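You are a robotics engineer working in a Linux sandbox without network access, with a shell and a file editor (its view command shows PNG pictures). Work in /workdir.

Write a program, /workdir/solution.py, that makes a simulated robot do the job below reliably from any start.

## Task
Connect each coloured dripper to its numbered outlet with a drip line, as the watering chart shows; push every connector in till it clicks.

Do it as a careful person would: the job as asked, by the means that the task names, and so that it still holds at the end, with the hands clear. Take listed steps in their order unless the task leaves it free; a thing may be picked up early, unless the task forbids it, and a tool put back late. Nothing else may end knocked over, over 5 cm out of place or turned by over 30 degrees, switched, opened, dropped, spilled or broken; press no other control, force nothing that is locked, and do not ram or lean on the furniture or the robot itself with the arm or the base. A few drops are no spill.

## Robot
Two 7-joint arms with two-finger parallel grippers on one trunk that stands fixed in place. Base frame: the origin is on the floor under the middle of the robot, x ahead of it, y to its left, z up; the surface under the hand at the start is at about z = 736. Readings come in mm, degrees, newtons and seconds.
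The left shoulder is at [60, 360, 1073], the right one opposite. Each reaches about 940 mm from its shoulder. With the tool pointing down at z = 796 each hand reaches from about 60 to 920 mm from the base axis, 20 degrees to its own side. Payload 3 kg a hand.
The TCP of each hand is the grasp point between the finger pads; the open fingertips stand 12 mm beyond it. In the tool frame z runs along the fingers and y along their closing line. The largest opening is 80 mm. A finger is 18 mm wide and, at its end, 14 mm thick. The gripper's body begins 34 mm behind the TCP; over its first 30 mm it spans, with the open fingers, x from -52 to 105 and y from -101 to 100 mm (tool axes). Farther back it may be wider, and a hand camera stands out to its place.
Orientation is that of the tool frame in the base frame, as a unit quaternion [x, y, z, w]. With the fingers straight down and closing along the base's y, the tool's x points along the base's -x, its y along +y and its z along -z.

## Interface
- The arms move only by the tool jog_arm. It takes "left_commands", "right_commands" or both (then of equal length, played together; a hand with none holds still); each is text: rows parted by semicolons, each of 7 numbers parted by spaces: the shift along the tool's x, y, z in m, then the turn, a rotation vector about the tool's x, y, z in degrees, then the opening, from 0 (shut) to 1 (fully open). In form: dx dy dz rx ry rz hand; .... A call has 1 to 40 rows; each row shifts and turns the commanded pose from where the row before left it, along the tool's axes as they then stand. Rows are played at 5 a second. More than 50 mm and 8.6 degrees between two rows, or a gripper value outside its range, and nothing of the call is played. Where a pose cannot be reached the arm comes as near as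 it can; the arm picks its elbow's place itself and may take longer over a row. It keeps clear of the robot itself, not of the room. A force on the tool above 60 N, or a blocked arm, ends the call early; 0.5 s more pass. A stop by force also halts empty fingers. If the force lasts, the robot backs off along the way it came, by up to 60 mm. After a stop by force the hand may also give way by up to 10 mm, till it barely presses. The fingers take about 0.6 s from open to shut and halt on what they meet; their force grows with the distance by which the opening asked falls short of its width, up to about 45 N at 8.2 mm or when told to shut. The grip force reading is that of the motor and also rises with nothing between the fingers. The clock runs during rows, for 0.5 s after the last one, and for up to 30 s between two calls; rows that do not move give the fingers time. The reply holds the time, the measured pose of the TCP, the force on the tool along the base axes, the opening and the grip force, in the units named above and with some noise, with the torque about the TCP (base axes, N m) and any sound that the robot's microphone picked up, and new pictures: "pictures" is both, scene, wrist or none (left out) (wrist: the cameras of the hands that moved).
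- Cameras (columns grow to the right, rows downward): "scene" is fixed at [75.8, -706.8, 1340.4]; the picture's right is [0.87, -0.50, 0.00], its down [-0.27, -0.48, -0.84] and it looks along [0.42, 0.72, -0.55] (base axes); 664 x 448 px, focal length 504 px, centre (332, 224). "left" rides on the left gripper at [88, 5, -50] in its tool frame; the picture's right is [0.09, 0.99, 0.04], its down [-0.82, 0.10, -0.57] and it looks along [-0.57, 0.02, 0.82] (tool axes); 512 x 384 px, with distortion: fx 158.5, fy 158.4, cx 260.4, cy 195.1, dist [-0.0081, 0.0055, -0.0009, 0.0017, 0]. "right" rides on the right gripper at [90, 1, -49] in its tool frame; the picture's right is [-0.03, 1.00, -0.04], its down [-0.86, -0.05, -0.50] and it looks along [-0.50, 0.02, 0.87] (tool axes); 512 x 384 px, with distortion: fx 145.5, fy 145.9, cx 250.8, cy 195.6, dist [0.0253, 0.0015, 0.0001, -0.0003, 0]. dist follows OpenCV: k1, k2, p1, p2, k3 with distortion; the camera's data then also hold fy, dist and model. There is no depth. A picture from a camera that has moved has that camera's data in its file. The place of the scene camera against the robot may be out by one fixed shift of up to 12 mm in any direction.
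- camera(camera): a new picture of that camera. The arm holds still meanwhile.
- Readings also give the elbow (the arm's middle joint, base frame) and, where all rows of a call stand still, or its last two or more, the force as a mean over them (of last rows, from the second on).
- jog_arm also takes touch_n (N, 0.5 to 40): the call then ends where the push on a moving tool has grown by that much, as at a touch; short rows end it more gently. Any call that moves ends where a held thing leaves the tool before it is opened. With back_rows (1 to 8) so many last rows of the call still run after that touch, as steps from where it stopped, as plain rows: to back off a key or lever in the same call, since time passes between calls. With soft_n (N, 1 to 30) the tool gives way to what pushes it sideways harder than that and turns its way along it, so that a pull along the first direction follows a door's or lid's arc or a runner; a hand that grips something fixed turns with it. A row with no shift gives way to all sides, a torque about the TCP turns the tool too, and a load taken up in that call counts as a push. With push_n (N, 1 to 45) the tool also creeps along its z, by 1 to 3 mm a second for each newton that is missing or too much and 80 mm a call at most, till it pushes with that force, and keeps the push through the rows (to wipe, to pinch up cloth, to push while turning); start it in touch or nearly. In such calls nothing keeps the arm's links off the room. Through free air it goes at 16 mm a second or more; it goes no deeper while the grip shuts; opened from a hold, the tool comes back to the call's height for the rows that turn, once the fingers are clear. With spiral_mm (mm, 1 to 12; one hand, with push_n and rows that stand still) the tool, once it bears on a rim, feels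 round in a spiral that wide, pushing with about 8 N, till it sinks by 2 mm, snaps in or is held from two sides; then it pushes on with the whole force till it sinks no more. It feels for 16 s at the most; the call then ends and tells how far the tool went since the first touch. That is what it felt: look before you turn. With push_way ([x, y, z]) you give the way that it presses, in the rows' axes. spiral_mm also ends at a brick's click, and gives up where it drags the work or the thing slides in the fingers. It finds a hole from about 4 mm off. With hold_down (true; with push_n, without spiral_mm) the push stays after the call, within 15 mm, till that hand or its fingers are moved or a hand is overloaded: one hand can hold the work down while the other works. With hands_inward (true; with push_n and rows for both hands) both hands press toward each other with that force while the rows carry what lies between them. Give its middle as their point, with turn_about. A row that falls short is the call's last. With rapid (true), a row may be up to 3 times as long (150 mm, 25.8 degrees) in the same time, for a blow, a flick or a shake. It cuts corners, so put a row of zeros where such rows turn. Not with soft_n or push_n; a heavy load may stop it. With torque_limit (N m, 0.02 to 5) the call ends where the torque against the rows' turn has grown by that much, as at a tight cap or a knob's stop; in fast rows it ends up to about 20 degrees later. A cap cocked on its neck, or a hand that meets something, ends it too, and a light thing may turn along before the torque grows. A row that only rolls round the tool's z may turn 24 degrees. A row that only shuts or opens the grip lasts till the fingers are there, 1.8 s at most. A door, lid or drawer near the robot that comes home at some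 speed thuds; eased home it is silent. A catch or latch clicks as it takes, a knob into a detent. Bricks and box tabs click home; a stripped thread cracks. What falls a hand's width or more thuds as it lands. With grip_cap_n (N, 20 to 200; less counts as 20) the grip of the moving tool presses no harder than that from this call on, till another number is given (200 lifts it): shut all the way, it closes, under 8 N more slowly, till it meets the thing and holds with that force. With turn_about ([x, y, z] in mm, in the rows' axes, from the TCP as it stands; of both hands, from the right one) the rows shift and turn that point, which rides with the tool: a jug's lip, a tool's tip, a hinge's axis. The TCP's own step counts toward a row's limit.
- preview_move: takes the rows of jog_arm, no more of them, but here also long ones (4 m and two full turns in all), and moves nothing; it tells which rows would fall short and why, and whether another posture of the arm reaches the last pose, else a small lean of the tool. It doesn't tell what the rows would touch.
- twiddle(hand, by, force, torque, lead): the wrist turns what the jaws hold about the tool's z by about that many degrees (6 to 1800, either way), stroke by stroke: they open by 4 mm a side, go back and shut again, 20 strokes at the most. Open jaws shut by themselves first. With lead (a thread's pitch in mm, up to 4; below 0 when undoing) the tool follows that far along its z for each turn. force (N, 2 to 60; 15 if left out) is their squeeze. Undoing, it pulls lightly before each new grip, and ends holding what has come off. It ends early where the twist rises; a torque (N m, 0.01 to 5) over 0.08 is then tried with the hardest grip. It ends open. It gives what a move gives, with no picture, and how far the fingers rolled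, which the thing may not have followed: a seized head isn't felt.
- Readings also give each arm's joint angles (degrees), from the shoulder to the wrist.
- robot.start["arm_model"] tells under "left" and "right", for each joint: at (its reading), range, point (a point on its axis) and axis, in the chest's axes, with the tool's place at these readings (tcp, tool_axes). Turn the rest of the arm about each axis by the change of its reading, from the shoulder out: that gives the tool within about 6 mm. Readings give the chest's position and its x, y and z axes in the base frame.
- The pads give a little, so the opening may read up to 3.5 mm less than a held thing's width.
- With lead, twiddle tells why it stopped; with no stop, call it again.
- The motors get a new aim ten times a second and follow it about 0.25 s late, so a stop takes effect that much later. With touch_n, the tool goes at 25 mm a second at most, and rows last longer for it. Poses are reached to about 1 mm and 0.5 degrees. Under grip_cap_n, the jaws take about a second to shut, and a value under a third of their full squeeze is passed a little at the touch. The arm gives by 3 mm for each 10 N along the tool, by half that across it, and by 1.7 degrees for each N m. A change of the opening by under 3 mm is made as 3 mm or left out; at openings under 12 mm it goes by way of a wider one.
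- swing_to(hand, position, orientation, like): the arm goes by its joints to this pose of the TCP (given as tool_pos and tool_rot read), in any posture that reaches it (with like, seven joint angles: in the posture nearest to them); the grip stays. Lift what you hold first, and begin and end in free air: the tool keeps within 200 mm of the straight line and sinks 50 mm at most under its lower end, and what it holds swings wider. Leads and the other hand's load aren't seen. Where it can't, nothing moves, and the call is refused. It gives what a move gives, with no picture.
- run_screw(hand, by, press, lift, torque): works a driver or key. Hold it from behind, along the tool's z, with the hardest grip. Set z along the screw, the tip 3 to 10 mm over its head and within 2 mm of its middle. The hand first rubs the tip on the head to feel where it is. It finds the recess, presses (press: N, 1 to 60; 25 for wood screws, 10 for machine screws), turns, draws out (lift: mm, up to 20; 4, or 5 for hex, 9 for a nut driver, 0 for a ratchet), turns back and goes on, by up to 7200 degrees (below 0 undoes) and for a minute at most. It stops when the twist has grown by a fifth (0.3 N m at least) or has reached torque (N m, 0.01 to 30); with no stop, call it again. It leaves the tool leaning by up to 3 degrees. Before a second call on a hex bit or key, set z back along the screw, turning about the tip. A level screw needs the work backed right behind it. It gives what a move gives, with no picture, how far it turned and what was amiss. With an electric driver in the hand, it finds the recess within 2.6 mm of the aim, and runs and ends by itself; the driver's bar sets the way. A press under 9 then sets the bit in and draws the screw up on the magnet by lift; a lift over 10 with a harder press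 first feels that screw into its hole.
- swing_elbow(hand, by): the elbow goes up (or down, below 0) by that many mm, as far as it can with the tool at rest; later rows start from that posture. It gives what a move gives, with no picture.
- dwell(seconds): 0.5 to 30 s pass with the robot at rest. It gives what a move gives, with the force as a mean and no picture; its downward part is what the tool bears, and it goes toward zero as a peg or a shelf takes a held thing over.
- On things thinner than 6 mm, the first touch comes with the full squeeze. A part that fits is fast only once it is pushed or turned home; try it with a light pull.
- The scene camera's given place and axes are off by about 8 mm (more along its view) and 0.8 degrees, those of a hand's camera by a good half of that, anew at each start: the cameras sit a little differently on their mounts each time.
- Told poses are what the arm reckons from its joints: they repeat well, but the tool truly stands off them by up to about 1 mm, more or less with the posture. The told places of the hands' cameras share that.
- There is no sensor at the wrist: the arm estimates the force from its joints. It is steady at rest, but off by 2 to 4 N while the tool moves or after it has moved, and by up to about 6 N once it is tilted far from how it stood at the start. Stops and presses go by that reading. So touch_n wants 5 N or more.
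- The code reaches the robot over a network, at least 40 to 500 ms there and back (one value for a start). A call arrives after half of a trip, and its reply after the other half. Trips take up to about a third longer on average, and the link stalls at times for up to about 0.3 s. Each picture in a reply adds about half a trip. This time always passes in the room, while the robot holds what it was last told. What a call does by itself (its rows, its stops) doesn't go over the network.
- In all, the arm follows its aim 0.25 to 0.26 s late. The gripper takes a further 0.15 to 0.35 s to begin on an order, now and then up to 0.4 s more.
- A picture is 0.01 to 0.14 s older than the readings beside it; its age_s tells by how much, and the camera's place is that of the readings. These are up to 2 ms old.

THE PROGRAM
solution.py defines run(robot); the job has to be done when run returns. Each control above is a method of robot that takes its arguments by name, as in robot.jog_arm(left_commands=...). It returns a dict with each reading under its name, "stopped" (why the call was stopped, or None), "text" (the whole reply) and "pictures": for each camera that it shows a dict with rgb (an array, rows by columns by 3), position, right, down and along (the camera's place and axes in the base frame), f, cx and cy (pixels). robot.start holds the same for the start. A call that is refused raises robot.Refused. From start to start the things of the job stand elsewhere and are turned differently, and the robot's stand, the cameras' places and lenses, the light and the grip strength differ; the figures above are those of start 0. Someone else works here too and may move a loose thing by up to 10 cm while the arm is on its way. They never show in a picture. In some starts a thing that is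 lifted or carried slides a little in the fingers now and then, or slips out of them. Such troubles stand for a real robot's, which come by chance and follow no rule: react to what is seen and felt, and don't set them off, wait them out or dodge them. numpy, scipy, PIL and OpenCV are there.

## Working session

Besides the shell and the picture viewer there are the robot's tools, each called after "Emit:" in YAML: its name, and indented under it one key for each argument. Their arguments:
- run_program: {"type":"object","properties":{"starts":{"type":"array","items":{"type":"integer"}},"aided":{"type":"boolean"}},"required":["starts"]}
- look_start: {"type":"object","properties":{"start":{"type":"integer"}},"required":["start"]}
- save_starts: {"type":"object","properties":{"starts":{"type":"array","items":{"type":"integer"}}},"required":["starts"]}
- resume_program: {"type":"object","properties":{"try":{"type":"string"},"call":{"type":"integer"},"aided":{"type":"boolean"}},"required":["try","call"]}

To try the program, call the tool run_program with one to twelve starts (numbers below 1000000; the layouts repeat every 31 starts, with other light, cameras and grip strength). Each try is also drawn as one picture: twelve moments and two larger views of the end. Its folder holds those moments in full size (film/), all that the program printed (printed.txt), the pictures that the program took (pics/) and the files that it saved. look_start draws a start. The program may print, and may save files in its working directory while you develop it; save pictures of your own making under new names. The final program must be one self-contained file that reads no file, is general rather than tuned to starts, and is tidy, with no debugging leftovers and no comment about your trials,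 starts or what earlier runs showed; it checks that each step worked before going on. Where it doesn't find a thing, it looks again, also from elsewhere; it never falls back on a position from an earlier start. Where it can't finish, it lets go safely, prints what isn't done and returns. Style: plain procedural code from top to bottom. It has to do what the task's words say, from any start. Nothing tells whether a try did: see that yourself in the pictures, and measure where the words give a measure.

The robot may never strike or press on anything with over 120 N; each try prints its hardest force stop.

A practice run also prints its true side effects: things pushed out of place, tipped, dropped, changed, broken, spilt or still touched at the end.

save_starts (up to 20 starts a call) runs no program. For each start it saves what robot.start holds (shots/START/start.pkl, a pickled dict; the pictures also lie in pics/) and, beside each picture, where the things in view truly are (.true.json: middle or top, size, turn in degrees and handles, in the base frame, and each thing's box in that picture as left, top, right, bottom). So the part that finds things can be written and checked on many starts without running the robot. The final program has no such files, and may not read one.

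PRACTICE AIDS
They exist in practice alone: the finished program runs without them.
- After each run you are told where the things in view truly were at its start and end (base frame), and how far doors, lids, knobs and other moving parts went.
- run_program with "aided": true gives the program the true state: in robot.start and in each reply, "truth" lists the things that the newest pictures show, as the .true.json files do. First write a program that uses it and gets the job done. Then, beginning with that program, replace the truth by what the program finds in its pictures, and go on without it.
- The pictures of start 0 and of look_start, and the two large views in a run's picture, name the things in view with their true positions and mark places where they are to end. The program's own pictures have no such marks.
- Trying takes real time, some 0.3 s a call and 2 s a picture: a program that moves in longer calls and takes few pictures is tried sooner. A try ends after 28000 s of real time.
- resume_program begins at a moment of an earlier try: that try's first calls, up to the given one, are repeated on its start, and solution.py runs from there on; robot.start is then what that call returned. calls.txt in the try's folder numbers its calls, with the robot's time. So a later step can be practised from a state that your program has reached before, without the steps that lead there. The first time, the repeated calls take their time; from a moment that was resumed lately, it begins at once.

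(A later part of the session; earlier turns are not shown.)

```bash
cd /workdir && ls && wc -l src/*.py && grep -E "RIM|PART|PRESS|caught|seen in|in hand|mishap" runs/016_start*/trace.txt | cut -c1-200 | head -150
```

```text
build.sh
c0r.npy
calls.py
ed.py
exp
frames.pkl
inh.py
inh2.py
inh3.py
inhand.pkl
kin.py
mont.py
off.py
pics
pushstat.py
runs
shots
showlog.py
solution.py
src
start0
t1.py
t2.py
t3.py
t4.py
t5.py
t6.py
t7.py
tr.py
tt.sh
v
vis.py
  138 src/a_motion.py
  181 src/b_camera.py
  206 src/c_station.py
  238 src/d_connectors.py
  136 src/e_room.py
  291 src/f_take.py
  131 src/g_plug.py
  214 src/h_line.py
   21 src/z_collect.py
   46 src/zz_debug.py
 1602 total
runs/016_start0/trace.txt:#41 t98.0 in hand right [ 0.  -0.   0.2] 2.29 1.00 14.60 (TRUE [ 1.2 -0.1  0. ])
runs/016_start0/trace.txt:#45 t106.2 caught [ 0.3  5.  -0.3] [-7.3 -2.8 -2.8] False
runs/016_start0/trace.txt:#46 t107.3 RIM False
runs/016_start0/trace.txt:#48 t108.4 in hand right [-0.  -0.   0.2] 0.49 1.00 14.60 (TRUE [ 1.3 -0.2 -0.7])
runs/016_start0/trace.txt:#53 t124.6    .. (_run caught_in_hole) (stopped in row 5 (right hand): the force on the tool changed by as much as was asked; the commanded )
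runs/016_start0/trace.txt:#53 t124.6 caught [0.5 0.2 0. ] [-1.9 -0.6 -0.2] True
runs/016_start0/trace.txt:#54 t125.7 PART 1 [-18.5   0.2   0.2] False True
runs/016_start0/trace.txt:#57 t130.9 seen in 1 [-5.2  0.  -0.1] 0.86 (TRUE [-0.1 -0.2  0.1])
runs/016_start0/trace.txt:#62 t141.5 PRESS 9 9 15 0 {} open 9.40 9.10 [-39.6   1.6   4.4] [-44.7  -7.5   1.6] none
runs/016_start0/trace.txt:#65 t147.8 seen in 1 [-6.6  0.4 -0.1] 0.84 (TRUE [ 2.3 -0.6 -2.9])
runs/016_start0/trace.txt:#70 t158.4 PRESS 9 7 15 0 {} open 8.60 9.10 [-39.8   1.6   6.9] [-44.4 -11.4   7.4] none
runs/016_start0/trace.txt:#73 t164.5 seen in 1 [-5.9  0.1 -0.1] 0.84 (TRUE [ 1.6 -0.3 -2.9])
runs/016_start0/trace.txt:#78 t175.1 PRESS 0 3 10 2 {} open 5.80 5.80 [-44.9   1.    3.3] [-44.6  -8.7   6.5] none
runs/016_start0/trace.txt:#101 t236.2 in hand right [-0.   0.   0.2] 2.62 1.00 14.60 (TRUE [ 0.9 -0.5  0.2])
runs/016_start0/trace.txt:#106 t252.4    .. (_run caught_in_hole) (stopped in row 7 (right hand): the force on the tool changed by as much as was asked; the commanded )
runs/016_start0/trace.txt:#106 t252.4 caught [0.5 0.2 0. ] [ 0.1  0.2 -1.5] True
runs/016_start0/trace.txt:#107 t253.5 PART 3 [-18.    0.5   1.2] False True
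runs/016_start0/trace.txt:#110 t258.8 seen in 3 [-4.8  0.3 -0.1] 0.85 (TRUE [-1.  -0.5  1.2])
runs/016_start0/trace.txt:#115 t269.1 PRESS 9 9 15 0 {} open 8.40 8.40 [-38.4   0.9   3.3] [-44.6  -3.6  -1.1] none
runs/016_start0/trace.txt:#118 t275.4 seen in 3 [-5.2  0.6 -0.1] 0.86 (TRUE [ 1.4  0.2 -1.7])
runs/016_start0/trace.txt:#123 t286.0 PRESS 9 7 15 0 {} open 9.40 9.40 [-38.9   1.1   7.2] [-45.6  -8.2  10.9] none
runs/016_start0/trace.txt:#126 t292.3 seen in 3 [-5.5  0.3 -0.1] 0.85 (TRUE [ 1.7 -0.5 -1.7])
runs/016_start0/trace.txt:#131 t303.0 PRESS 0 3 10 2 {} open 5.80 5.50 [-44.6   0.2   3.5] [-45.8  -7.4   8.3] none
runs/016_start0/trace.txt:#174 t402.0 in hand right [-0.   0.   0.3] 2.78 1.00 14.60 (TRUE [ 1.  -0.4 -0.4])
runs/016_start0/trace.txt:#179 t417.9    .. (_run caught_in_hole) (stopped in row 6 (right hand): the force on the tool changed by as much as was asked; the commanded )
runs/016_start0/trace.txt:#179 t417.9 caught [0.5 0.3 0. ] [ 0.6 -2.7  1.6] True
runs/016_start0/trace.txt:#180 t419.0 PART 5 [-19.6  -0.1   0.6] False True
runs/016_start0/trace.txt:#183 t424.9 seen in 5 [-6.3 -0.4 -0.1] 0.85 (TRUE [-1.   0.1  0.1])
runs/016_start0/trace.txt:#188 t435.4 PRESS 9 7 15 0 {} open 9.10 8.40 [-38.9   0.3   1. ] [-43.6  -4.6  -0.3] none
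runs/016_start0/trace.txt:#191 t441.4 seen in 5 [-6.3  0.2 -0.1] 0.85 (TRUE [ 2.  -0.5 -2.9])
runs/016_start0/trace.txt:#196 t451.8 PRESS 0 3 10 2 {} open 5.50 5.50 [-45.6   0.1   3.6] [-43.7  -7.6   8.9] none
runs/016_start0/trace.txt:#199 t457.6 seen in 5 [-6.2  0.2 -0.1] 0.86 (TRUE [ 1.9 -0.5 -2.9])
runs/016_start0/trace.txt:#204 t468.1 PRESS 9 9 15 0 {} open 9.40 9.60 [-39.9   0.7   7.1] [-44.4  -6.1   7.7] none
runs/016_start0/trace.txt:#227 t518.3 in hand right [ 0.  -0.   0.2] 2.45 1.00 14.60 (TRUE [1.  0.  0.2])
runs/016_start0/trace.txt:#232 t533.0    .. (_run caught_in_hole) (stopped in row 6 (right hand): the force on the tool changed by as much as was asked; the commanded )
runs/016_start0/trace.txt:#232 t533.0 caught [0.5 0.1 0. ] [-1.4 -2.2 -0.1] True
runs/016_start0/trace.txt:#233 t534.1 PART white [-19.1   0.5  -0.1] False True
runs/016_start0/trace.txt:#236 t539.5 seen in white [-7.1  0.6 -0.1] 0.87 (TRUE [0.2 0.2 0.3])
runs/016_start0/trace.txt:#241 t550.1 PRESS 9 7 15 0 {} open 8.90 8.40 [-39.3   0.3   2.1] [-45.2  -4.3   0.9] none
runs/016_start0/trace.txt:#244 t556.4 seen in white [-6.6  0.4 -0.1] 0.86 (TRUE [ 1.6 -0.6 -2.7])
runs/016_start0/trace.txt:#249 t567.0 PRESS 0 3 10 2 {} open 5.50 5.50 [-45.8  -0.2   3.7] [-45.1  -2.2   7.9] none
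runs/016_start0/trace.txt:#252 t573.3 seen in white [-7.   0.2 -0.1] 0.87 (TRUE [ 2.  -0.4 -2.7])
runs/016_start0/trace.txt:#257 t583.6 PRESS 9 9 15 0 {} open 9.60 9.60 [-39.8   0.4   6.5] [-43.2  -3.1   4.5] none
runs/016_start0/trace.txt:#293 t656.7 in hand right [ 0.   0.  -0.2] 1.47 1.00 14.60 (TRUE [ 1.3 -0.2 -0.1])
runs/016_start0/trace.txt:#298 t674.5    .. (_run caught_in_hole) (stopped in row 7 (right hand): the force on the tool changed by as much as was asked; the commanded )
runs/016_start0/trace.txt:#298 t674.5 caught [0.4 0.  0. ] [-0.8 -1.2  0.1] True
runs/016_start0/trace.txt:#299 t675.6 PART green [-18.5   0.7   1.3] False True
runs/016_start0/trace.txt:#302 t681.1 seen in green [-3.3  0.5 -0.1] 0.85 (TRUE [-2.3 -0.7  1.3])
runs/016_start0/trace.txt:#307 t691.6 PRESS 0 3 10 2 {} open 5.50 5.30 [-39.    0.1   1.8] [-45.9  -4.3   4.5] CLICK
runs/016_start0/trace.txt:#310 t697.9 seen in green [-0.8  0.5 -0.1] 0.82 (TRUE [ 1.2 -0.8  0.3])
runs/016_start19/trace.txt:#41 t97.5 in hand right [ 0.  -0.   0.5] 1.80 1.00 14.50 (TRUE [ 1.1  0.7 -0.3])
runs/016_start19/trace.txt:#45 t105.9 caught [-0.   3.6 -0.3] [-6.2 -3.7  0.1] False
runs/016_start19/trace.txt:#46 t107.0 RIM False
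runs/016_start19/trace.txt:#48 t108.0 in hand right [ 0. -0. -0.] 0.49 1.00 14.50 (TRUE [ 1.2  0.4 -0.9])
runs/016_start19/trace.txt:#53 t125.6    .. (_run caught_in_hole) (stopped in row 5 (right hand): the force on the tool changed by as much as was asked; the commanded )
runs/016_start19/trace.txt:#53 t125.6 caught [0.5 0.  0. ] [-0.6 -2.6 -0.9] True
runs/016_start19/trace.txt:#54 t126.7 PART 1 [-19.4  -1.    0.3] False True
runs/016_start19/trace.txt:#57 t131.9 seen in 1 [-5.5 -0.6 -0.1] 0.85 (TRUE [-1.   0.3 -0.4])
runs/016_start19/trace.txt:#62 t142.4 PRESS 9 9 15 0 {} open 9.30 10.40 [-39.4   0.8   6. ] [-45.1 -12.    6. ] none
runs/016_start19/trace.txt:#65 t148.6 seen in 1 [-5.4 -0.4 -0.1] 0.85 (TRUE [ 1.1  0.7 -2.4])
runs/016_start19/trace.txt:#70 t159.1 PRESS 9 7 15 0 {} open 8.40 9.00 [-39.5   0.4   7.3] [-46.5 -12.1  10.3] none
runs/016_start19/trace.txt:#73 t165.4 seen in 1 [-5.5 -0.2 -0.1] 0.87 (TRUE [ 1.2  0.5 -2.4])
runs/016_start19/trace.txt:#78 t176.0 PRESS 0 3 10 2 {} open 5.80 5.50 [-44.8   0.6   3.5] [-43.7 -12.8  12.6] none
runs/016_start19/trace.txt:#120 t278.9 in hand right [-0.   0.  -0.1] 0.33 1.00 14.50 (TRUE [ 2.1  0.5 -0.1])
runs/016_start19/trace.txt:#125 t297.8    .. (_run caught_in_hole) (stopped in row 8 (right hand): the force on the tool changed by as much as was asked; the commanded )
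runs/016_start19/trace.txt:#125 t297.8 caught [0.5 0.2 0. ] [-1.4 -3.1 -0.4] True
runs/016_start19/trace.txt:#126 t298.9 PART 3 [-19.3  -1.2   0.5] False True
runs/016_start19/trace.txt:#129 t304.5 seen in 3 [-5.1 -0.6 -0.1] 0.86 (TRUE [-1.7  0.2  0.5])
runs/016_start19/trace.txt:#134 t315.0 PRESS 9 9 15 0 {} open 9.00 9.30 [-39.7   0.8   4.2] [-46.1  -6.5   2.9] none
runs/016_start19/trace.txt:#137 t321.2 seen in 3 [-6.1 -0.1 -0. ] 0.87 (TRUE [ 1.6  1.3 -2.5])
runs/016_start19/trace.txt:#142 t331.6 PRESS 9 7 15 0 {} open 9.60 9.90 [-40.    0.6   5.7] [-43.7  -8.1  10.3] none
runs/016_start19/trace.txt:#145 t337.9 seen in 3 [-5.9 -0.4 -0.1] 0.86 (TRUE [ 1.3  0.6 -2.5])
runs/016_start19/trace.txt:#150 t348.4 PRESS 0 3 10 2 {} open 5.80 5.50 [-45.1   0.6   3.4] [-47.5 -12.   11.7] none
runs/016_start19/trace.txt:#205 t473.3 in hand right [-0.  -0.  -0.2] 6.68 1.00 14.50 (TRUE [1.7 0.4 0.8])
runs/016_start19/trace.txt:#210 t488.8    .. (_run caught_in_hole) (stopped in row 7 (right hand): the force on the tool changed by as much as was asked; the commanded )
runs/016_start19/trace.txt:#210 t488.8 caught [0.5 0.3 0. ] [-0.6 -0.8  0. ] True
runs/016_start19/trace.txt:#211 t489.8 PART 5 [-19.6  -0.7  -0.8] False True
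runs/016_start19/trace.txt:#214 t494.8 seen in 5 [-5.8 -0.4 -0.1] 0.85 (TRUE [-1.2  0.8 -0.5])
runs/016_start19/trace.txt:#219 t505.3 PRESS 9 7 15 0 {} open 9.30 12.20 [-38.6  -1.    2.2] [-43.6  -6.3   2. ] none
runs/016_start19/trace.txt:#222 t511.9 seen in 5 [-6.1 -1.  -0.1] 0.83 (TRUE [ 0.9 -0.  -2.5])
runs/016_start19/trace.txt:#227 t522.3 PRESS 0 3 10 2 {} open 5.80 5.80 [-45.1   0.2   3.4] [-44.7  -9.8   9.9] none
runs/016_start19/trace.txt:#230 t529.5 seen in 5 [-6.4  0.1 -0. ] 0.87 (TRUE [ 1.7  0.8 -2.5])
runs/016_start19/trace.txt:#235 t540.0 PRESS 9 9 15 0 {} open 9.30 9.00 [-40.    0.5   6.4] [-45.9  -4.9   6.6] none
runs/016_start19/trace.txt:#258 t591.9 in hand right [-0.  -0.   0.5] 3.27 1.00 14.50 (TRUE [ 2.   0.4 -0.1])
runs/016_start19/trace.txt:#263 t610.1    .. (_run caught_in_hole) (stopped in row 7 (right hand): the force on the tool changed by as much as was asked; the commanded )
runs/016_start19/trace.txt:#263 t610.1 caught [0.4 0.2 0. ] [-1.9  0.1 -0.3] True
runs/016_start19/trace.txt:#264 t611.1 PART white [-19.   -0.2   1. ] False True
runs/016_start19/trace.txt:#267 t616.3 seen in white [-4.6 -0.  -0. ] 0.86 (TRUE [-1.3  0.4  0.6])
runs/016_start19/trace.txt:#272 t626.8 PRESS 9 7 15 0 {} open 8.40 8.10 [-38.9   0.9   1.2] [-46.   -2.5   1.4] none
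runs/016_start19/trace.txt:#275 t633.0 seen in white [-5.7  0.3 -0. ] 0.88 (TRUE [ 2.   0.6 -2.4])
runs/016_start19/trace.txt:#280 t643.5 PRESS 0 3 10 2 {} open 5.80 5.80 [-44.7   0.4   4.1] [-42.9  -5.8  11.3] none
runs/016_start19/trace.txt:#283 t650.6 seen in white [-6.   0.3 -0. ] 0.87 (TRUE [ 2.2  0.6 -2.4])
runs/016_start19/trace.txt:#288 t661.1 PRESS 9 9 15 0 {} open 8.70 9.00 [-39.6   0.4   6.5] [-45.2  -1.7   9.6] none
runs/016_start19/trace.txt:#311 t708.6 in hand right [-0.  -0.   0.3] 2.62 1.00 14.50 (TRUE [2.  0.6 0. ])
runs/016_start19/trace.txt:#316 t724.5    .. (_run caught_in_hole) (stopped in row 7 (right hand): the force on the tool changed by as much as was asked; the commanded )
runs/016_start19/trace.txt:#316 t724.5 caught [0.5 0.2 0. ] [-1.5 -2.3 -0.1] True
runs/016_start19/trace.txt:#317 t725.5 PART green [-19.5   0.6   1.8] False True
runs/016_start19/trace.txt:#320 t731.1 seen in green [-3.2  0.5 -0. ] 0.87 (TRUE [-2.7 -0.1  1.7])
runs/016_start19/trace.txt:#325 t741.6 PRESS 0 3 10 2 {} open 6.40 6.10 [-37.6   0.1   2.2] [-44.4  -1.6   4.8] CLICK
runs/016_start19/trace.txt:#328 t747.9 seen in green [ 0.5  0.4 -0. ] 0.84 (TRUE [-0.1  0.9  0.7])
runs/016_start44/trace.txt:#44 t109.7 in hand right [0.  0.  0.4] 3.60 1.00 14.70 (TRUE [ 1.3  0.1 -0.2])
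runs/016_start44/trace.txt:#48 t118.1 caught [ 0.5  3.2 -0.6] [-7.2 -4.7  1. ] False
runs/016_start44/trace.txt:#49 t119.2 RIM False
runs/016_start44/trace.txt:#51 t120.3 in hand right [-0.  -0.   0.7] 1.15 1.00 14.70 (TRUE [ 1.1  0.5 -1.3])
runs/016_start44/trace.txt:#56 t132.2    .. (_run caught_in_hole) (stopped in row 7 (right hand): the force on the tool changed by as much as was asked; the commanded )
runs/016_start44/trace.txt:#56 t132.2 caught [0.5 0.4 0. ] [-0.7 -1.9  0.9] True
runs/016_start44/trace.txt:#57 t133.4 PART 1 [-19.4  -1.2   1.1] False True
runs/016_start44/trace.txt:#60 t138.7 seen in 1 [-6.7 -0.7 -0.1] 0.89 (TRUE [0.4 0.  0.8])
runs/016_start44/trace.txt:#65 t149.2 PRESS 9 9 15 0 {} open 9.30 9.30 [-36.5  -0.    5.5] [-45.1  -9.4   5.8] CLICK
runs/016_start44/trace.txt:#68 t155.4 seen in 1 [-3.  -0.5 -0.1] 0.85 (TRUE [ 1.8 -0.1 -1.2])
runs/016_start44/trace.txt:#89 t201.7 in hand right [-0.   0.   0.4] 2.29 1.00 14.70 (TRUE [ 1.   0.1 -0. ])
runs/016_start44/trace.txt:#94 t217.4    .. (_run caught_in_hole) (stopped in row 6 (right hand): the force on the tool changed by as much as was asked; the commanded )
runs/016_start44/trace.txt:#94 t217.4 caught [0.5 0.2 0. ] [-3.1 -2.1 -0.9] True
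runs/016_start44/trace.txt:#95 t218.5 PART 3 [-17.5   0.3  -0.3] False True
runs/016_start44/trace.txt:#98 t224.0 seen in 3 [-5.9  0.2 -0.1] 0.89 (TRUE [ 0.4  0.2 -0.3])
runs/016_start44/trace.txt:#103 t234.7 PRESS 9 9 15 0 {} open 8.00 8.30 [-39.7   0.7   5.8] [-44.1  -8.3   7. ] none
runs/016_start44/trace.txt:#106 t241.4 seen in 3 [-5.3 -0.1 -0.1] 0.88 (TRUE [ 0.8  0.4 -1.3])
runs/016_start44/trace.txt:#111 t252.1 PRESS 9 7 15 0 {} open 9.00 8.60 [-38.9   0.6   4.8] [-44.8  -7.    8.9] none
runs/016_start44/trace.txt:#114 t258.3 seen in 3 [-5.2 -0.  -0.1] 0.88 (TRUE [ 1.7  0.2 -1.3])
runs/016_start44/trace.txt:#119 t269.2 PRESS 0 3 10 2 {} open 6.10 8.30 [-38.2   0.7   2.2] [-44.6  -8.5   7.6] none
runs/016_start44/trace.txt:#142 t324.6 in hand right [ 0.  -0.   0.2] 6.20 1.00 14.70 (TRUE [ 2.6 -0.3 -0.5])
runs/016_start44/trace.txt:#147 t341.6    .. (_run caught_in_hole) (stopped in row 7 (right hand): the force on the tool changed by as much as was asked; the commanded )
runs/016_start44/trace.txt:#147 t341.6 caught [0.5 0.4 0. ] [-2.7 -1.5 -0.2] True
runs/016_start44/trace.txt:#148 t342.7 PART 5 [-19.   -0.8  -0.6] False True
runs/016_start44/trace.txt:#151 t348.5 seen in 5 [-5.8 -0.8 -0.1] 0.88 (TRUE [ 0.8  0.  -1.2])
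runs/016_start44/trace.txt:#156 t359.0 PRESS 9 7 15 0 {} open 8.30 8.60 [-39.7   0.4   4.1] [-45.6  -4.5   8.3] none
runs/016_start44/trace.txt:#159 t365.1 seen in 5 [-6.6 -0.  -0.1] 0.88 (TRUE [ 1.8  0.2 -2.2])
runs/016_start44/trace.txt:#164 t375.8 PRESS 0 3 10 2 {} open 5.80 8.60 [-38.6   0.2   1.5] [-46.2  -4.    7.8] none
runs/016_start44/trace.txt:#167 t382.2 seen in 5 [-6.4 -0.  -0.1] 0.88 (TRUE [ 2.5  0.1 -2.2])
runs/016_start44/trace.txt:#172 t392.9 PRESS 9 9 15 0 {} open 9.00 9.30 [-40.    0.6   7.3] [-44.9  -5.8   8.2] none
runs/016_start44/trace.txt:#208 t466.4 in hand right [0.  0.  0.1] 3.27 1.00 14.70 (TRUE [ 2. -0. -0.])
runs/016_start44/trace.txt:#213 t486.5    .. (_run caught_in_hole) (stopped in row 7 (right hand): the force on the tool changed by as much as was asked; the commanded )
runs/016_start44/trace.txt:#213 t486.5 caught [0.4 0.2 0. ] [-3.5 -3.3  1.3] True
runs/016_start44/trace.txt:#214 t487.6 PART white [-16.8   0.6   1.8] False True
runs/016_start44/trace.txt:#217 t493.1 seen in white [-3.3  0.4 -0.1] 0.88 (TRUE [0.  0.3 1. ])
runs/016_start44/trace.txt:#222 t503.6 PRESS 9 7 15 0 {} open 9.30 9.60 [-35.1   0.3   4.1] [-45.1  -3.8   6.7] CLICK
runs/016_start44/trace.txt:#225 t510.2 seen in white [-0.6  0.3 -0.1] 0.87 (TRUE [ 1.2 -0.2 -1. ])
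runs/016_start44/trace.txt:#272 t609.8 in hand right [0.  0.  0.7] 4.09 1.00 15.00 (TRUE [0.5 0.  0.5])
runs/016_start44/trace.txt:#277 t627.0    .. (_run caught_in_hole) (stopped in row 6 (right hand): the force on the tool changed by as much as was asked; the commanded )
runs/016_start44/trace.txt:#277 t627.0 caught [0.5 0.2 0. ] [-2.5 -2.2  1.3] True
runs/016_start44/trace.txt:#278 t628.1 PART green [-13.6   0.3  -0.1] False True
runs/016_start44/trace.txt:#281 t633.4 seen in green [-0.6  0.2 -0. ] 0.90 (TRUE [-0.3  0.4 -0.3])
runs/016_start44/trace.txt:#286 t644.1 PRESS 0 3 10 2 {} open 5.80 8.00 [-33.6   0.1   1.3] [-45.2  -4.    4.7] CLICK
runs/016_start44/trace.txt:#289 t650.4 seen in green [ 0.4  0.  -0.1] 0.87 (TRUE [ 0.7  0.3 -0.2])
runs/016_start47/trace.txt:#73 t179.2 in hand right [0. 0. 0.] 4.57 1.00 15.00 (TRUE [1.6 0.5 0.7])
runs/016_start47/trace.txt:#77 t187.6    .. (_run caught_in_hole) (stopped in row 8 (right hand): the force on the tool changed by as much as was asked; the commanded )
runs/016_start47/trace.txt:#77 t187.6 caught [ 0.6  3.7 -0.3] [-1.2 -1.8 -0.4] True
runs/016_start47/trace.txt:#78 t188.8 RIM True
runs/016_start47/trace.txt:#80 t189.9 in hand right [ 0.  -0.   0.5] 1.31 1.00 15.00 (TRUE [1.5 0.4 0.4])
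runs/016_start47/trace.txt:#85 t205.8    .. (_run caught_in_hole) (stopped in row 6 (right hand): the force on the tool changed by as much as was asked; the commanded )
```

```bash
cd /workdir && cat src/a_motion.py src/b_camera.py
```

```text
"""Connect each coloured dripper to its outlet on the watering chart with a drip line.

Places are in mm in the bench frame: the origin lies on the bench top under the middle
outlet, x points into the ports, y runs along their row to the left, and z is up.
A pose is a pair (place, 3 x 3 matrix of the tool's axes).
"""
import itertools
from types import SimpleNamespace

import cv2
import numpy as np
from scipy import ndimage
from scipy.optimize import least_squares
from scipy.spatial.transform import Rotation

HANDS = ("left", "right")
SIDE = {"left": 1, "right": -1}
OTHER = {"left": "right", "right": "left"}
UP = np.array([0.0, 0.0, 1.0])
AHEAD = np.array([1.0, 0.0, 0.0])
WIDE = 80.0                     # largest opening of the fingers
ROUGH_BENCH_HEIGHT = 740.0      # only a first guess: the cameras measure it
HUES = {"red": 0, "yellow": 51, "green": 135, "blue": 222}
COLOURS = (*HUES, "white")


class Stuck(Exception):
    """The job cannot go on."""


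class Mishap(Exception):
    """A step did not work and has to be tried afresh."""


# ---------------------------------------------------------------- moving the hands

def unit(vector):
    return vector / np.linalg.norm(vector, axis=-1, keepdims=True)


def length(vector):
    return np.linalg.norm(vector, axis=-1)


def attitude(yaw=0.0, pitch=0.0, roll=0.0):
    """Tool axes: fingers down, camera on the near side; pitch swings the fingers ahead."""
    turn = Rotation.from_euler("ZXY", [yaw, roll, -pitch], degrees=True)
    return turn.as_matrix() @ np.diag([-1.0, 1.0, -1.0])


def at(x, y, z, yaw=0.0, pitch=0.0, roll=0.0):
    return np.array([x, y, z], float), attitude(yaw, pitch, roll)


def shifted(pose, shift):
    return pose[0] + shift, pose[1]


def read_pose(reading, hand):
    """Measured pose of a tool in the base frame."""
    return (np.array(reading[hand + "_tool_pos"], float),
            Rotation.from_quat(reading[hand + "_tool_rot"]).as_matrix())


def to_bench(job, pose):
    return (pose[0] - job.origin) @ job.axes, job.axes.T @ pose[1]


def tool_pose(job, hand):
    return to_bench(job, read_pose(job.reading, hand))


def aimed_pose(job, hand):
    return to_bench(job, job.aim[hand])


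def force(job, hand):
    return np.array(job.reading[hand + "_wrist_force"], float) @ job.axes


def turn_between(axes, other):
    return np.degrees(Rotation.from_matrix(axes.T @ other).as_rotvec())


def turned(axes, turn):
    return axes @ Rotation.from_rotvec(np.radians(turn)).as_matrix()


def play(job, rows, **options):
    """Play rows (shift in mm, turn in degrees) for each hand and keep track of its aim."""
    commands = {}
    for hand, own in rows.items():
        numbers = [[*(row[:3] / 1000), *row[3:], job.opening[hand] / WIDE] for row in own]
        commands[hand + "_commands"] = "; ".join(" ".join(f"{v:.6f}" for v in n) for n in numbers)
    reply = job.reading = job.robot.jog_arm(**commands, **options)
    job.clicks += "snap" in str(reply.get("heard"))
    cut_short = reply["stopped"] or "out of reach" in reply["text"] or "push_n" in options
    for hand in rows:
        place, axes = job.aim[hand]
        for row in rows[hand]:
            place = place + axes @ row[:3]
            axes = turned(axes, row[3:])
        measured, trust = read_pose(reply, hand), 1.0 if cut_short else 0.5
        job.aim[hand] = (place + trust * (measured[0] - place), turned(axes, trust * turn_between(axes, measured[1])))
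    return reply


def move(job, ways, step=40.0, turn=8.0, look=False, **options):
    """Take each hand through its list of poses; tell whether all of them arrived."""
    rows = {hand: [] for hand in ways}
    here = {hand: aimed_pose(job, hand) for hand in ways}
    for goals in zip(*ways.values()):
        goals = dict(zip(ways, goals))
        legs = {h: (goals[h][0] - here[h][0], turn_between(here[h][1], goals[h][1])) for h in ways}
        count = int(max(max(length(s) / step, length(t) / turn) for s, t in legs.values())) + 1
        for hand, (shift, rotation) in legs.items():
            for k in range(count):
                rows[hand].append(np.r_[shift @ turned(here[hand][1], rotation * k / count), rotation] / count)
        here = goals
    for own in rows.values():
        own.append(np.zeros(6))
    total = len(own)
    for first in range(0, total, 40):
        if look and first + 40 >= total:
            options["pictures"] = "wrist"
        reply = play(job, {hand: own[first:first + 40] for hand, own in rows.items()}, **options)
        if reply["stopped"] or "out of reach" in reply["text"]:
            break
    return not reply["stopped"] and all(
        length(tool_pose(job, h)[0] - here[h][0]) < 6
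        and length(turn_between(tool_pose(job, h)[1], here[h][1])) < 3 for h in ways)


def set_fingers(job, hand, opening, **options):
    job.opening[hand] = opening
    play(job, {hand: [np.zeros(6)] * 2}, **options)


# ---------------------------------------------------------------- the hands' cameras

def new_view(job, hand, picture):
    """Wrap a picture with its lens data and its corrected place in the bench frame."""
    lens = np.array([[picture["f"], 0, picture["cx"]],
                     [0, picture.get("fy", picture["f"]), picture["cy"]], [0, 0, 1]], float)
    told = (np.array(picture["position"], float),
            np.stack([picture["right"], picture["down"], picture["along"]], 1))
    view = SimpleNamespace(hand=hand, rgb=np.asarray(picture["rgb"], np.float32) / 255, lens=lens,
                           dist=np.array(picture.get("dist", np.zeros(5)), float), told=told,
                           tool=read_pose(job.reading, hand), opening=job.reading[hand + "_opening"])
    height, width = view.rgb.shape[:2]
    corners = sight_lines(view, list(itertools.product((0, width), (0, height))))
    view.field = min(length(corners[:, :2]).max() ** 2, 6)
    place_view(job, view)
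    view.clear = clear_of_fingers(job, view)
    return view


def place_view(job, view):
    mount = job.mount[view.hand]
    eye, axes = to_bench(job, view.told)
    view.eye = eye + axes @ mount[:3]
    view.axes = turned(axes, mount[3:])


def snap(job, hand):
    """The view of a hand's camera now, from the last reply if that brought one."""
    picture = (job.reading.get("pictures") or {}).pop(hand, None)
    return new_view(job, hand, picture or job.robot.camera(camera=hand)["pictures"][hand])


def look_from(job, poses):
    move(job, {hand: [pose] for hand, pose in poses.items()}, look=True)
    return [snap(job, hand) for hand in poses]


def project(view, points):
    """Pixels of these points; those outside the lens's field land far off the picture."""
    local = (np.asarray(points, float) - view.eye) @ view.axes
    depth = np.maximum(local[..., 2], 1.0)
    x, y = local[..., 0] / depth, local[..., 1] / depth
    k1, k2, p1, p2, k3 = view.dist
    r2 = x * x + y * y
    bulge = 1 + r2 * (k1 + r2 * (k2 + r2 * k3))
    u = np.where(r2 < view.field, x * bulge + 2 * p1 * x * y + p2 * (r2 + 2 * x * x), np.clip(2 * x, -9, 9))
    v = np.where(r2 < view.field, y * bulge + 2 * p2 * x * y + p1 * (r2 + 2 * y * y), np.clip(2 * y, -9, 9))
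    return np.stack([view.lens[0, 0] * u + view.lens[0, 2], view.lens[1, 1] * v + view.lens[1, 2]], -1)


def sight_lines(view, pixels):
    """Directions of these pixels in the camera's own axes."""
    flat = cv2.undistortPointsIter(np.asarray(pixels, float).reshape(-1, 1, 2), view.lens, view.dist,
                                   None, None, (cv2.TERM_CRITERIA_COUNT, 30, 0))[:, 0]
    return np.c_[flat, np.ones(len(flat))]


def meeting_point(eyes, rays):
    """The point nearest to all these rays, and its largest distance from one of them."""
    across = np.eye(3) - unit(rays)[:, :, None] * unit(rays)[:, None, :]
    point = np.linalg.lstsq(across.sum(0), np.einsum("nij,nj->i", across, eyes), rcond=None)[0]
    return point, length(np.einsum("nij,nj->ni", across, point - eyes)).max()


def at_height(view, lines, height):
    """Where sight lines meet the level plane of that height."""
    rays = lines @ view.axes.T
    return view.eye + rays * ((height - view.eye[2]) / np.minimum(rays[:, 2], -1e-3))[:, None]


def sample(view, image, points):
    """The image's values at a grid of points, and which of them are in plain sight."""
    pixels = project(view, points).astype(np.float32)
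    return (cv2.remap(image, pixels, None, cv2.INTER_LINEAR),
            cv2.remap(view.clear, pixels, None, cv2.INTER_NEAREST) > 0)


def grid(xs, ys, zs):
    """Points of a plane: one of the three is a number, the others are ranges."""
    return np.squeeze(np.stack(np.meshgrid(xs, ys, zs, indexing="ij"), -1)).astype(float)


def blur(image, sigma):
    return cv2.GaussianBlur(image, (0, 0), sigma)


def clear_of_fingers(job, view):
    """Mask of the pixels that the camera's own hand does not cover."""
    place, axes = to_bench(job, view.tool)
    half = view.opening / 2
    boxes = [((-14, 14), (side * (half - 7), side * (half + 19)), (-14, 17)) for side in (1, -1)]
    boxes += [((-15, 15), (side * (half - 5), side * (half + 31)), (-34, -12)) for side in (1, -1)]
    boxes.append(((-20, 22), (-101, 101), (-50, -30)))
    mask = np.zeros(view.rgb.shape[:2], np.uint8)
    mask[3:-3, 3:-3] = 1
    for box in boxes:
        corners = project(view, place + np.array(list(itertools.product(*box))) @ axes.T)
        cv2.fillConvexPoly(mask, cv2.convexHull(corners.astype(np.int32)), 0)
    return mask


def balance_white(job, views, bench_points):
    """Take each camera's colour cast from the grey bench top."""
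    for hand in HANDS:
        seen = [sample(v, v.rgb, bench_points) for v in views if v.hand == hand]
        grey = np.median(np.concatenate([colours[ok] for colours, ok in seen]), 0)
        job.gain[hand] = grey.mean() / grey


def hsv_of(job, view):
    return cv2.cvtColor(blur(view.rgb, 0.6) * job.gain[view.hand], cv2.COLOR_RGB2HSV)


def hue_gap(hue, other):
    return np.abs((hue - other + 180) % 360 - 180)


def colour_blobs(job, view):
    """Patches in the drippers' colours, as (name, middle pixel, number of pixels)."""
    hsv = hsv_of(job, view)
    blobs = []
    for name, hue in HUES.items():
        spread = 13 if name in ("red", "yellow") else 28
        mask = (hue_gap(hsv[..., 0], hue) < spread) & (hsv[..., 2] > 0.12)
        mask &= hsv[..., 1] > (0.53 if name == "red" else 0.45)
        count, _, stats, middles = cv2.connectedComponentsWithStats(mask.astype(np.uint8))
        blobs += [(name, middles[k], stats[k, 4]) for k in range(1, count) if stats[k, 4] > 12]
    return blobs


def match_grain(views, points, search):
    """Pair up patches of the bench's grain between views, as (view, view, lines, lines)."""
    half, reach = 20, 20 + search
    flats = []
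    for view in views:
        grey, ok = sample(view, np.log(view.rgb.mean(2) + 0.02), points)
        grain = np.clip(blur(grey, 1.5) - blur(grey, 7), -0.04, 0.04)
        flats.append((view, grain, cv2.erode(ok.astype(np.uint8), np.ones((2 * half + 9,) * 2))))
    spots = list(itertools.product(*(range(reach, n - reach, 28) for n in points.shape[:2])))
    matches = []
    for (one, grain, ok), (two, grain_two, ok_two) in itertools.combinations(flats, 2):
        pairs = []
        for r, c in spots:
            if not (ok[r, c] and ok_two[r, c]):
                continue
            score = cv2.matchTemplate(grain_two[r - reach:r + reach + 1, c - reach:c + reach + 1],
                                      grain[r - half:r + half + 1, c - half:c + half + 1],
                                      cv2.TM_CCOEFF_NORMED)
            i, j = np.unravel_index(score.argmax(), score.shape)
            if score[i, j] > 0.6 and 0 < min(i, j) and max(i, j) < 2 * search:
                fine = [(s[0] - s[2]) / (2 * (s[0] + s[2] - 2 * s[1]) - 1e-9)
                        for s in (score[i - 1:i + 2, j], score[i, j - 1:j + 2])]
                pairs.append((points[r, c], points[r, c] + [i + fine[0] - search, j + fine[1] - search, 0]))
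        if pairs:
            first, second = zip(*pairs)
            matches.append((one, two, sight_lines(one, project(one, first)),
                            sight_lines(two, project(two, second))))
    return matches


def fit_mount(job, hand, views, middle):
    """Correct a camera's place on its hand so that its views agree; give the bench's height."""
    def mismatch(values):
        job.mount[hand] = values[:6]
        for view in views:
            place_view(job, view)
        gaps = [at_height(one, a, values[6]) - at_height(two, b, values[6]) for one, two, a, b in matches]
        return np.concatenate(gaps)[:, :2].ravel()

    values = np.zeros(7)
    for search in (28, 8, 3):
        points = grid(np.arange(-250 - search, -5 + search), middle + np.arange(-300, 300), values[6])
        matches = match_grain(views, points, search)
        if not matches:
            return None
        values = least_squares(mismatch, values, loss="cauchy", f_scale=search / 8).x
        gaps = np.abs(mismatch(values))
    trace("mount", hand, values, len(gaps), np.median(gaps))
    return values[6] if len(gaps) > 300 and np.median(gaps) < 0.7 else None
```

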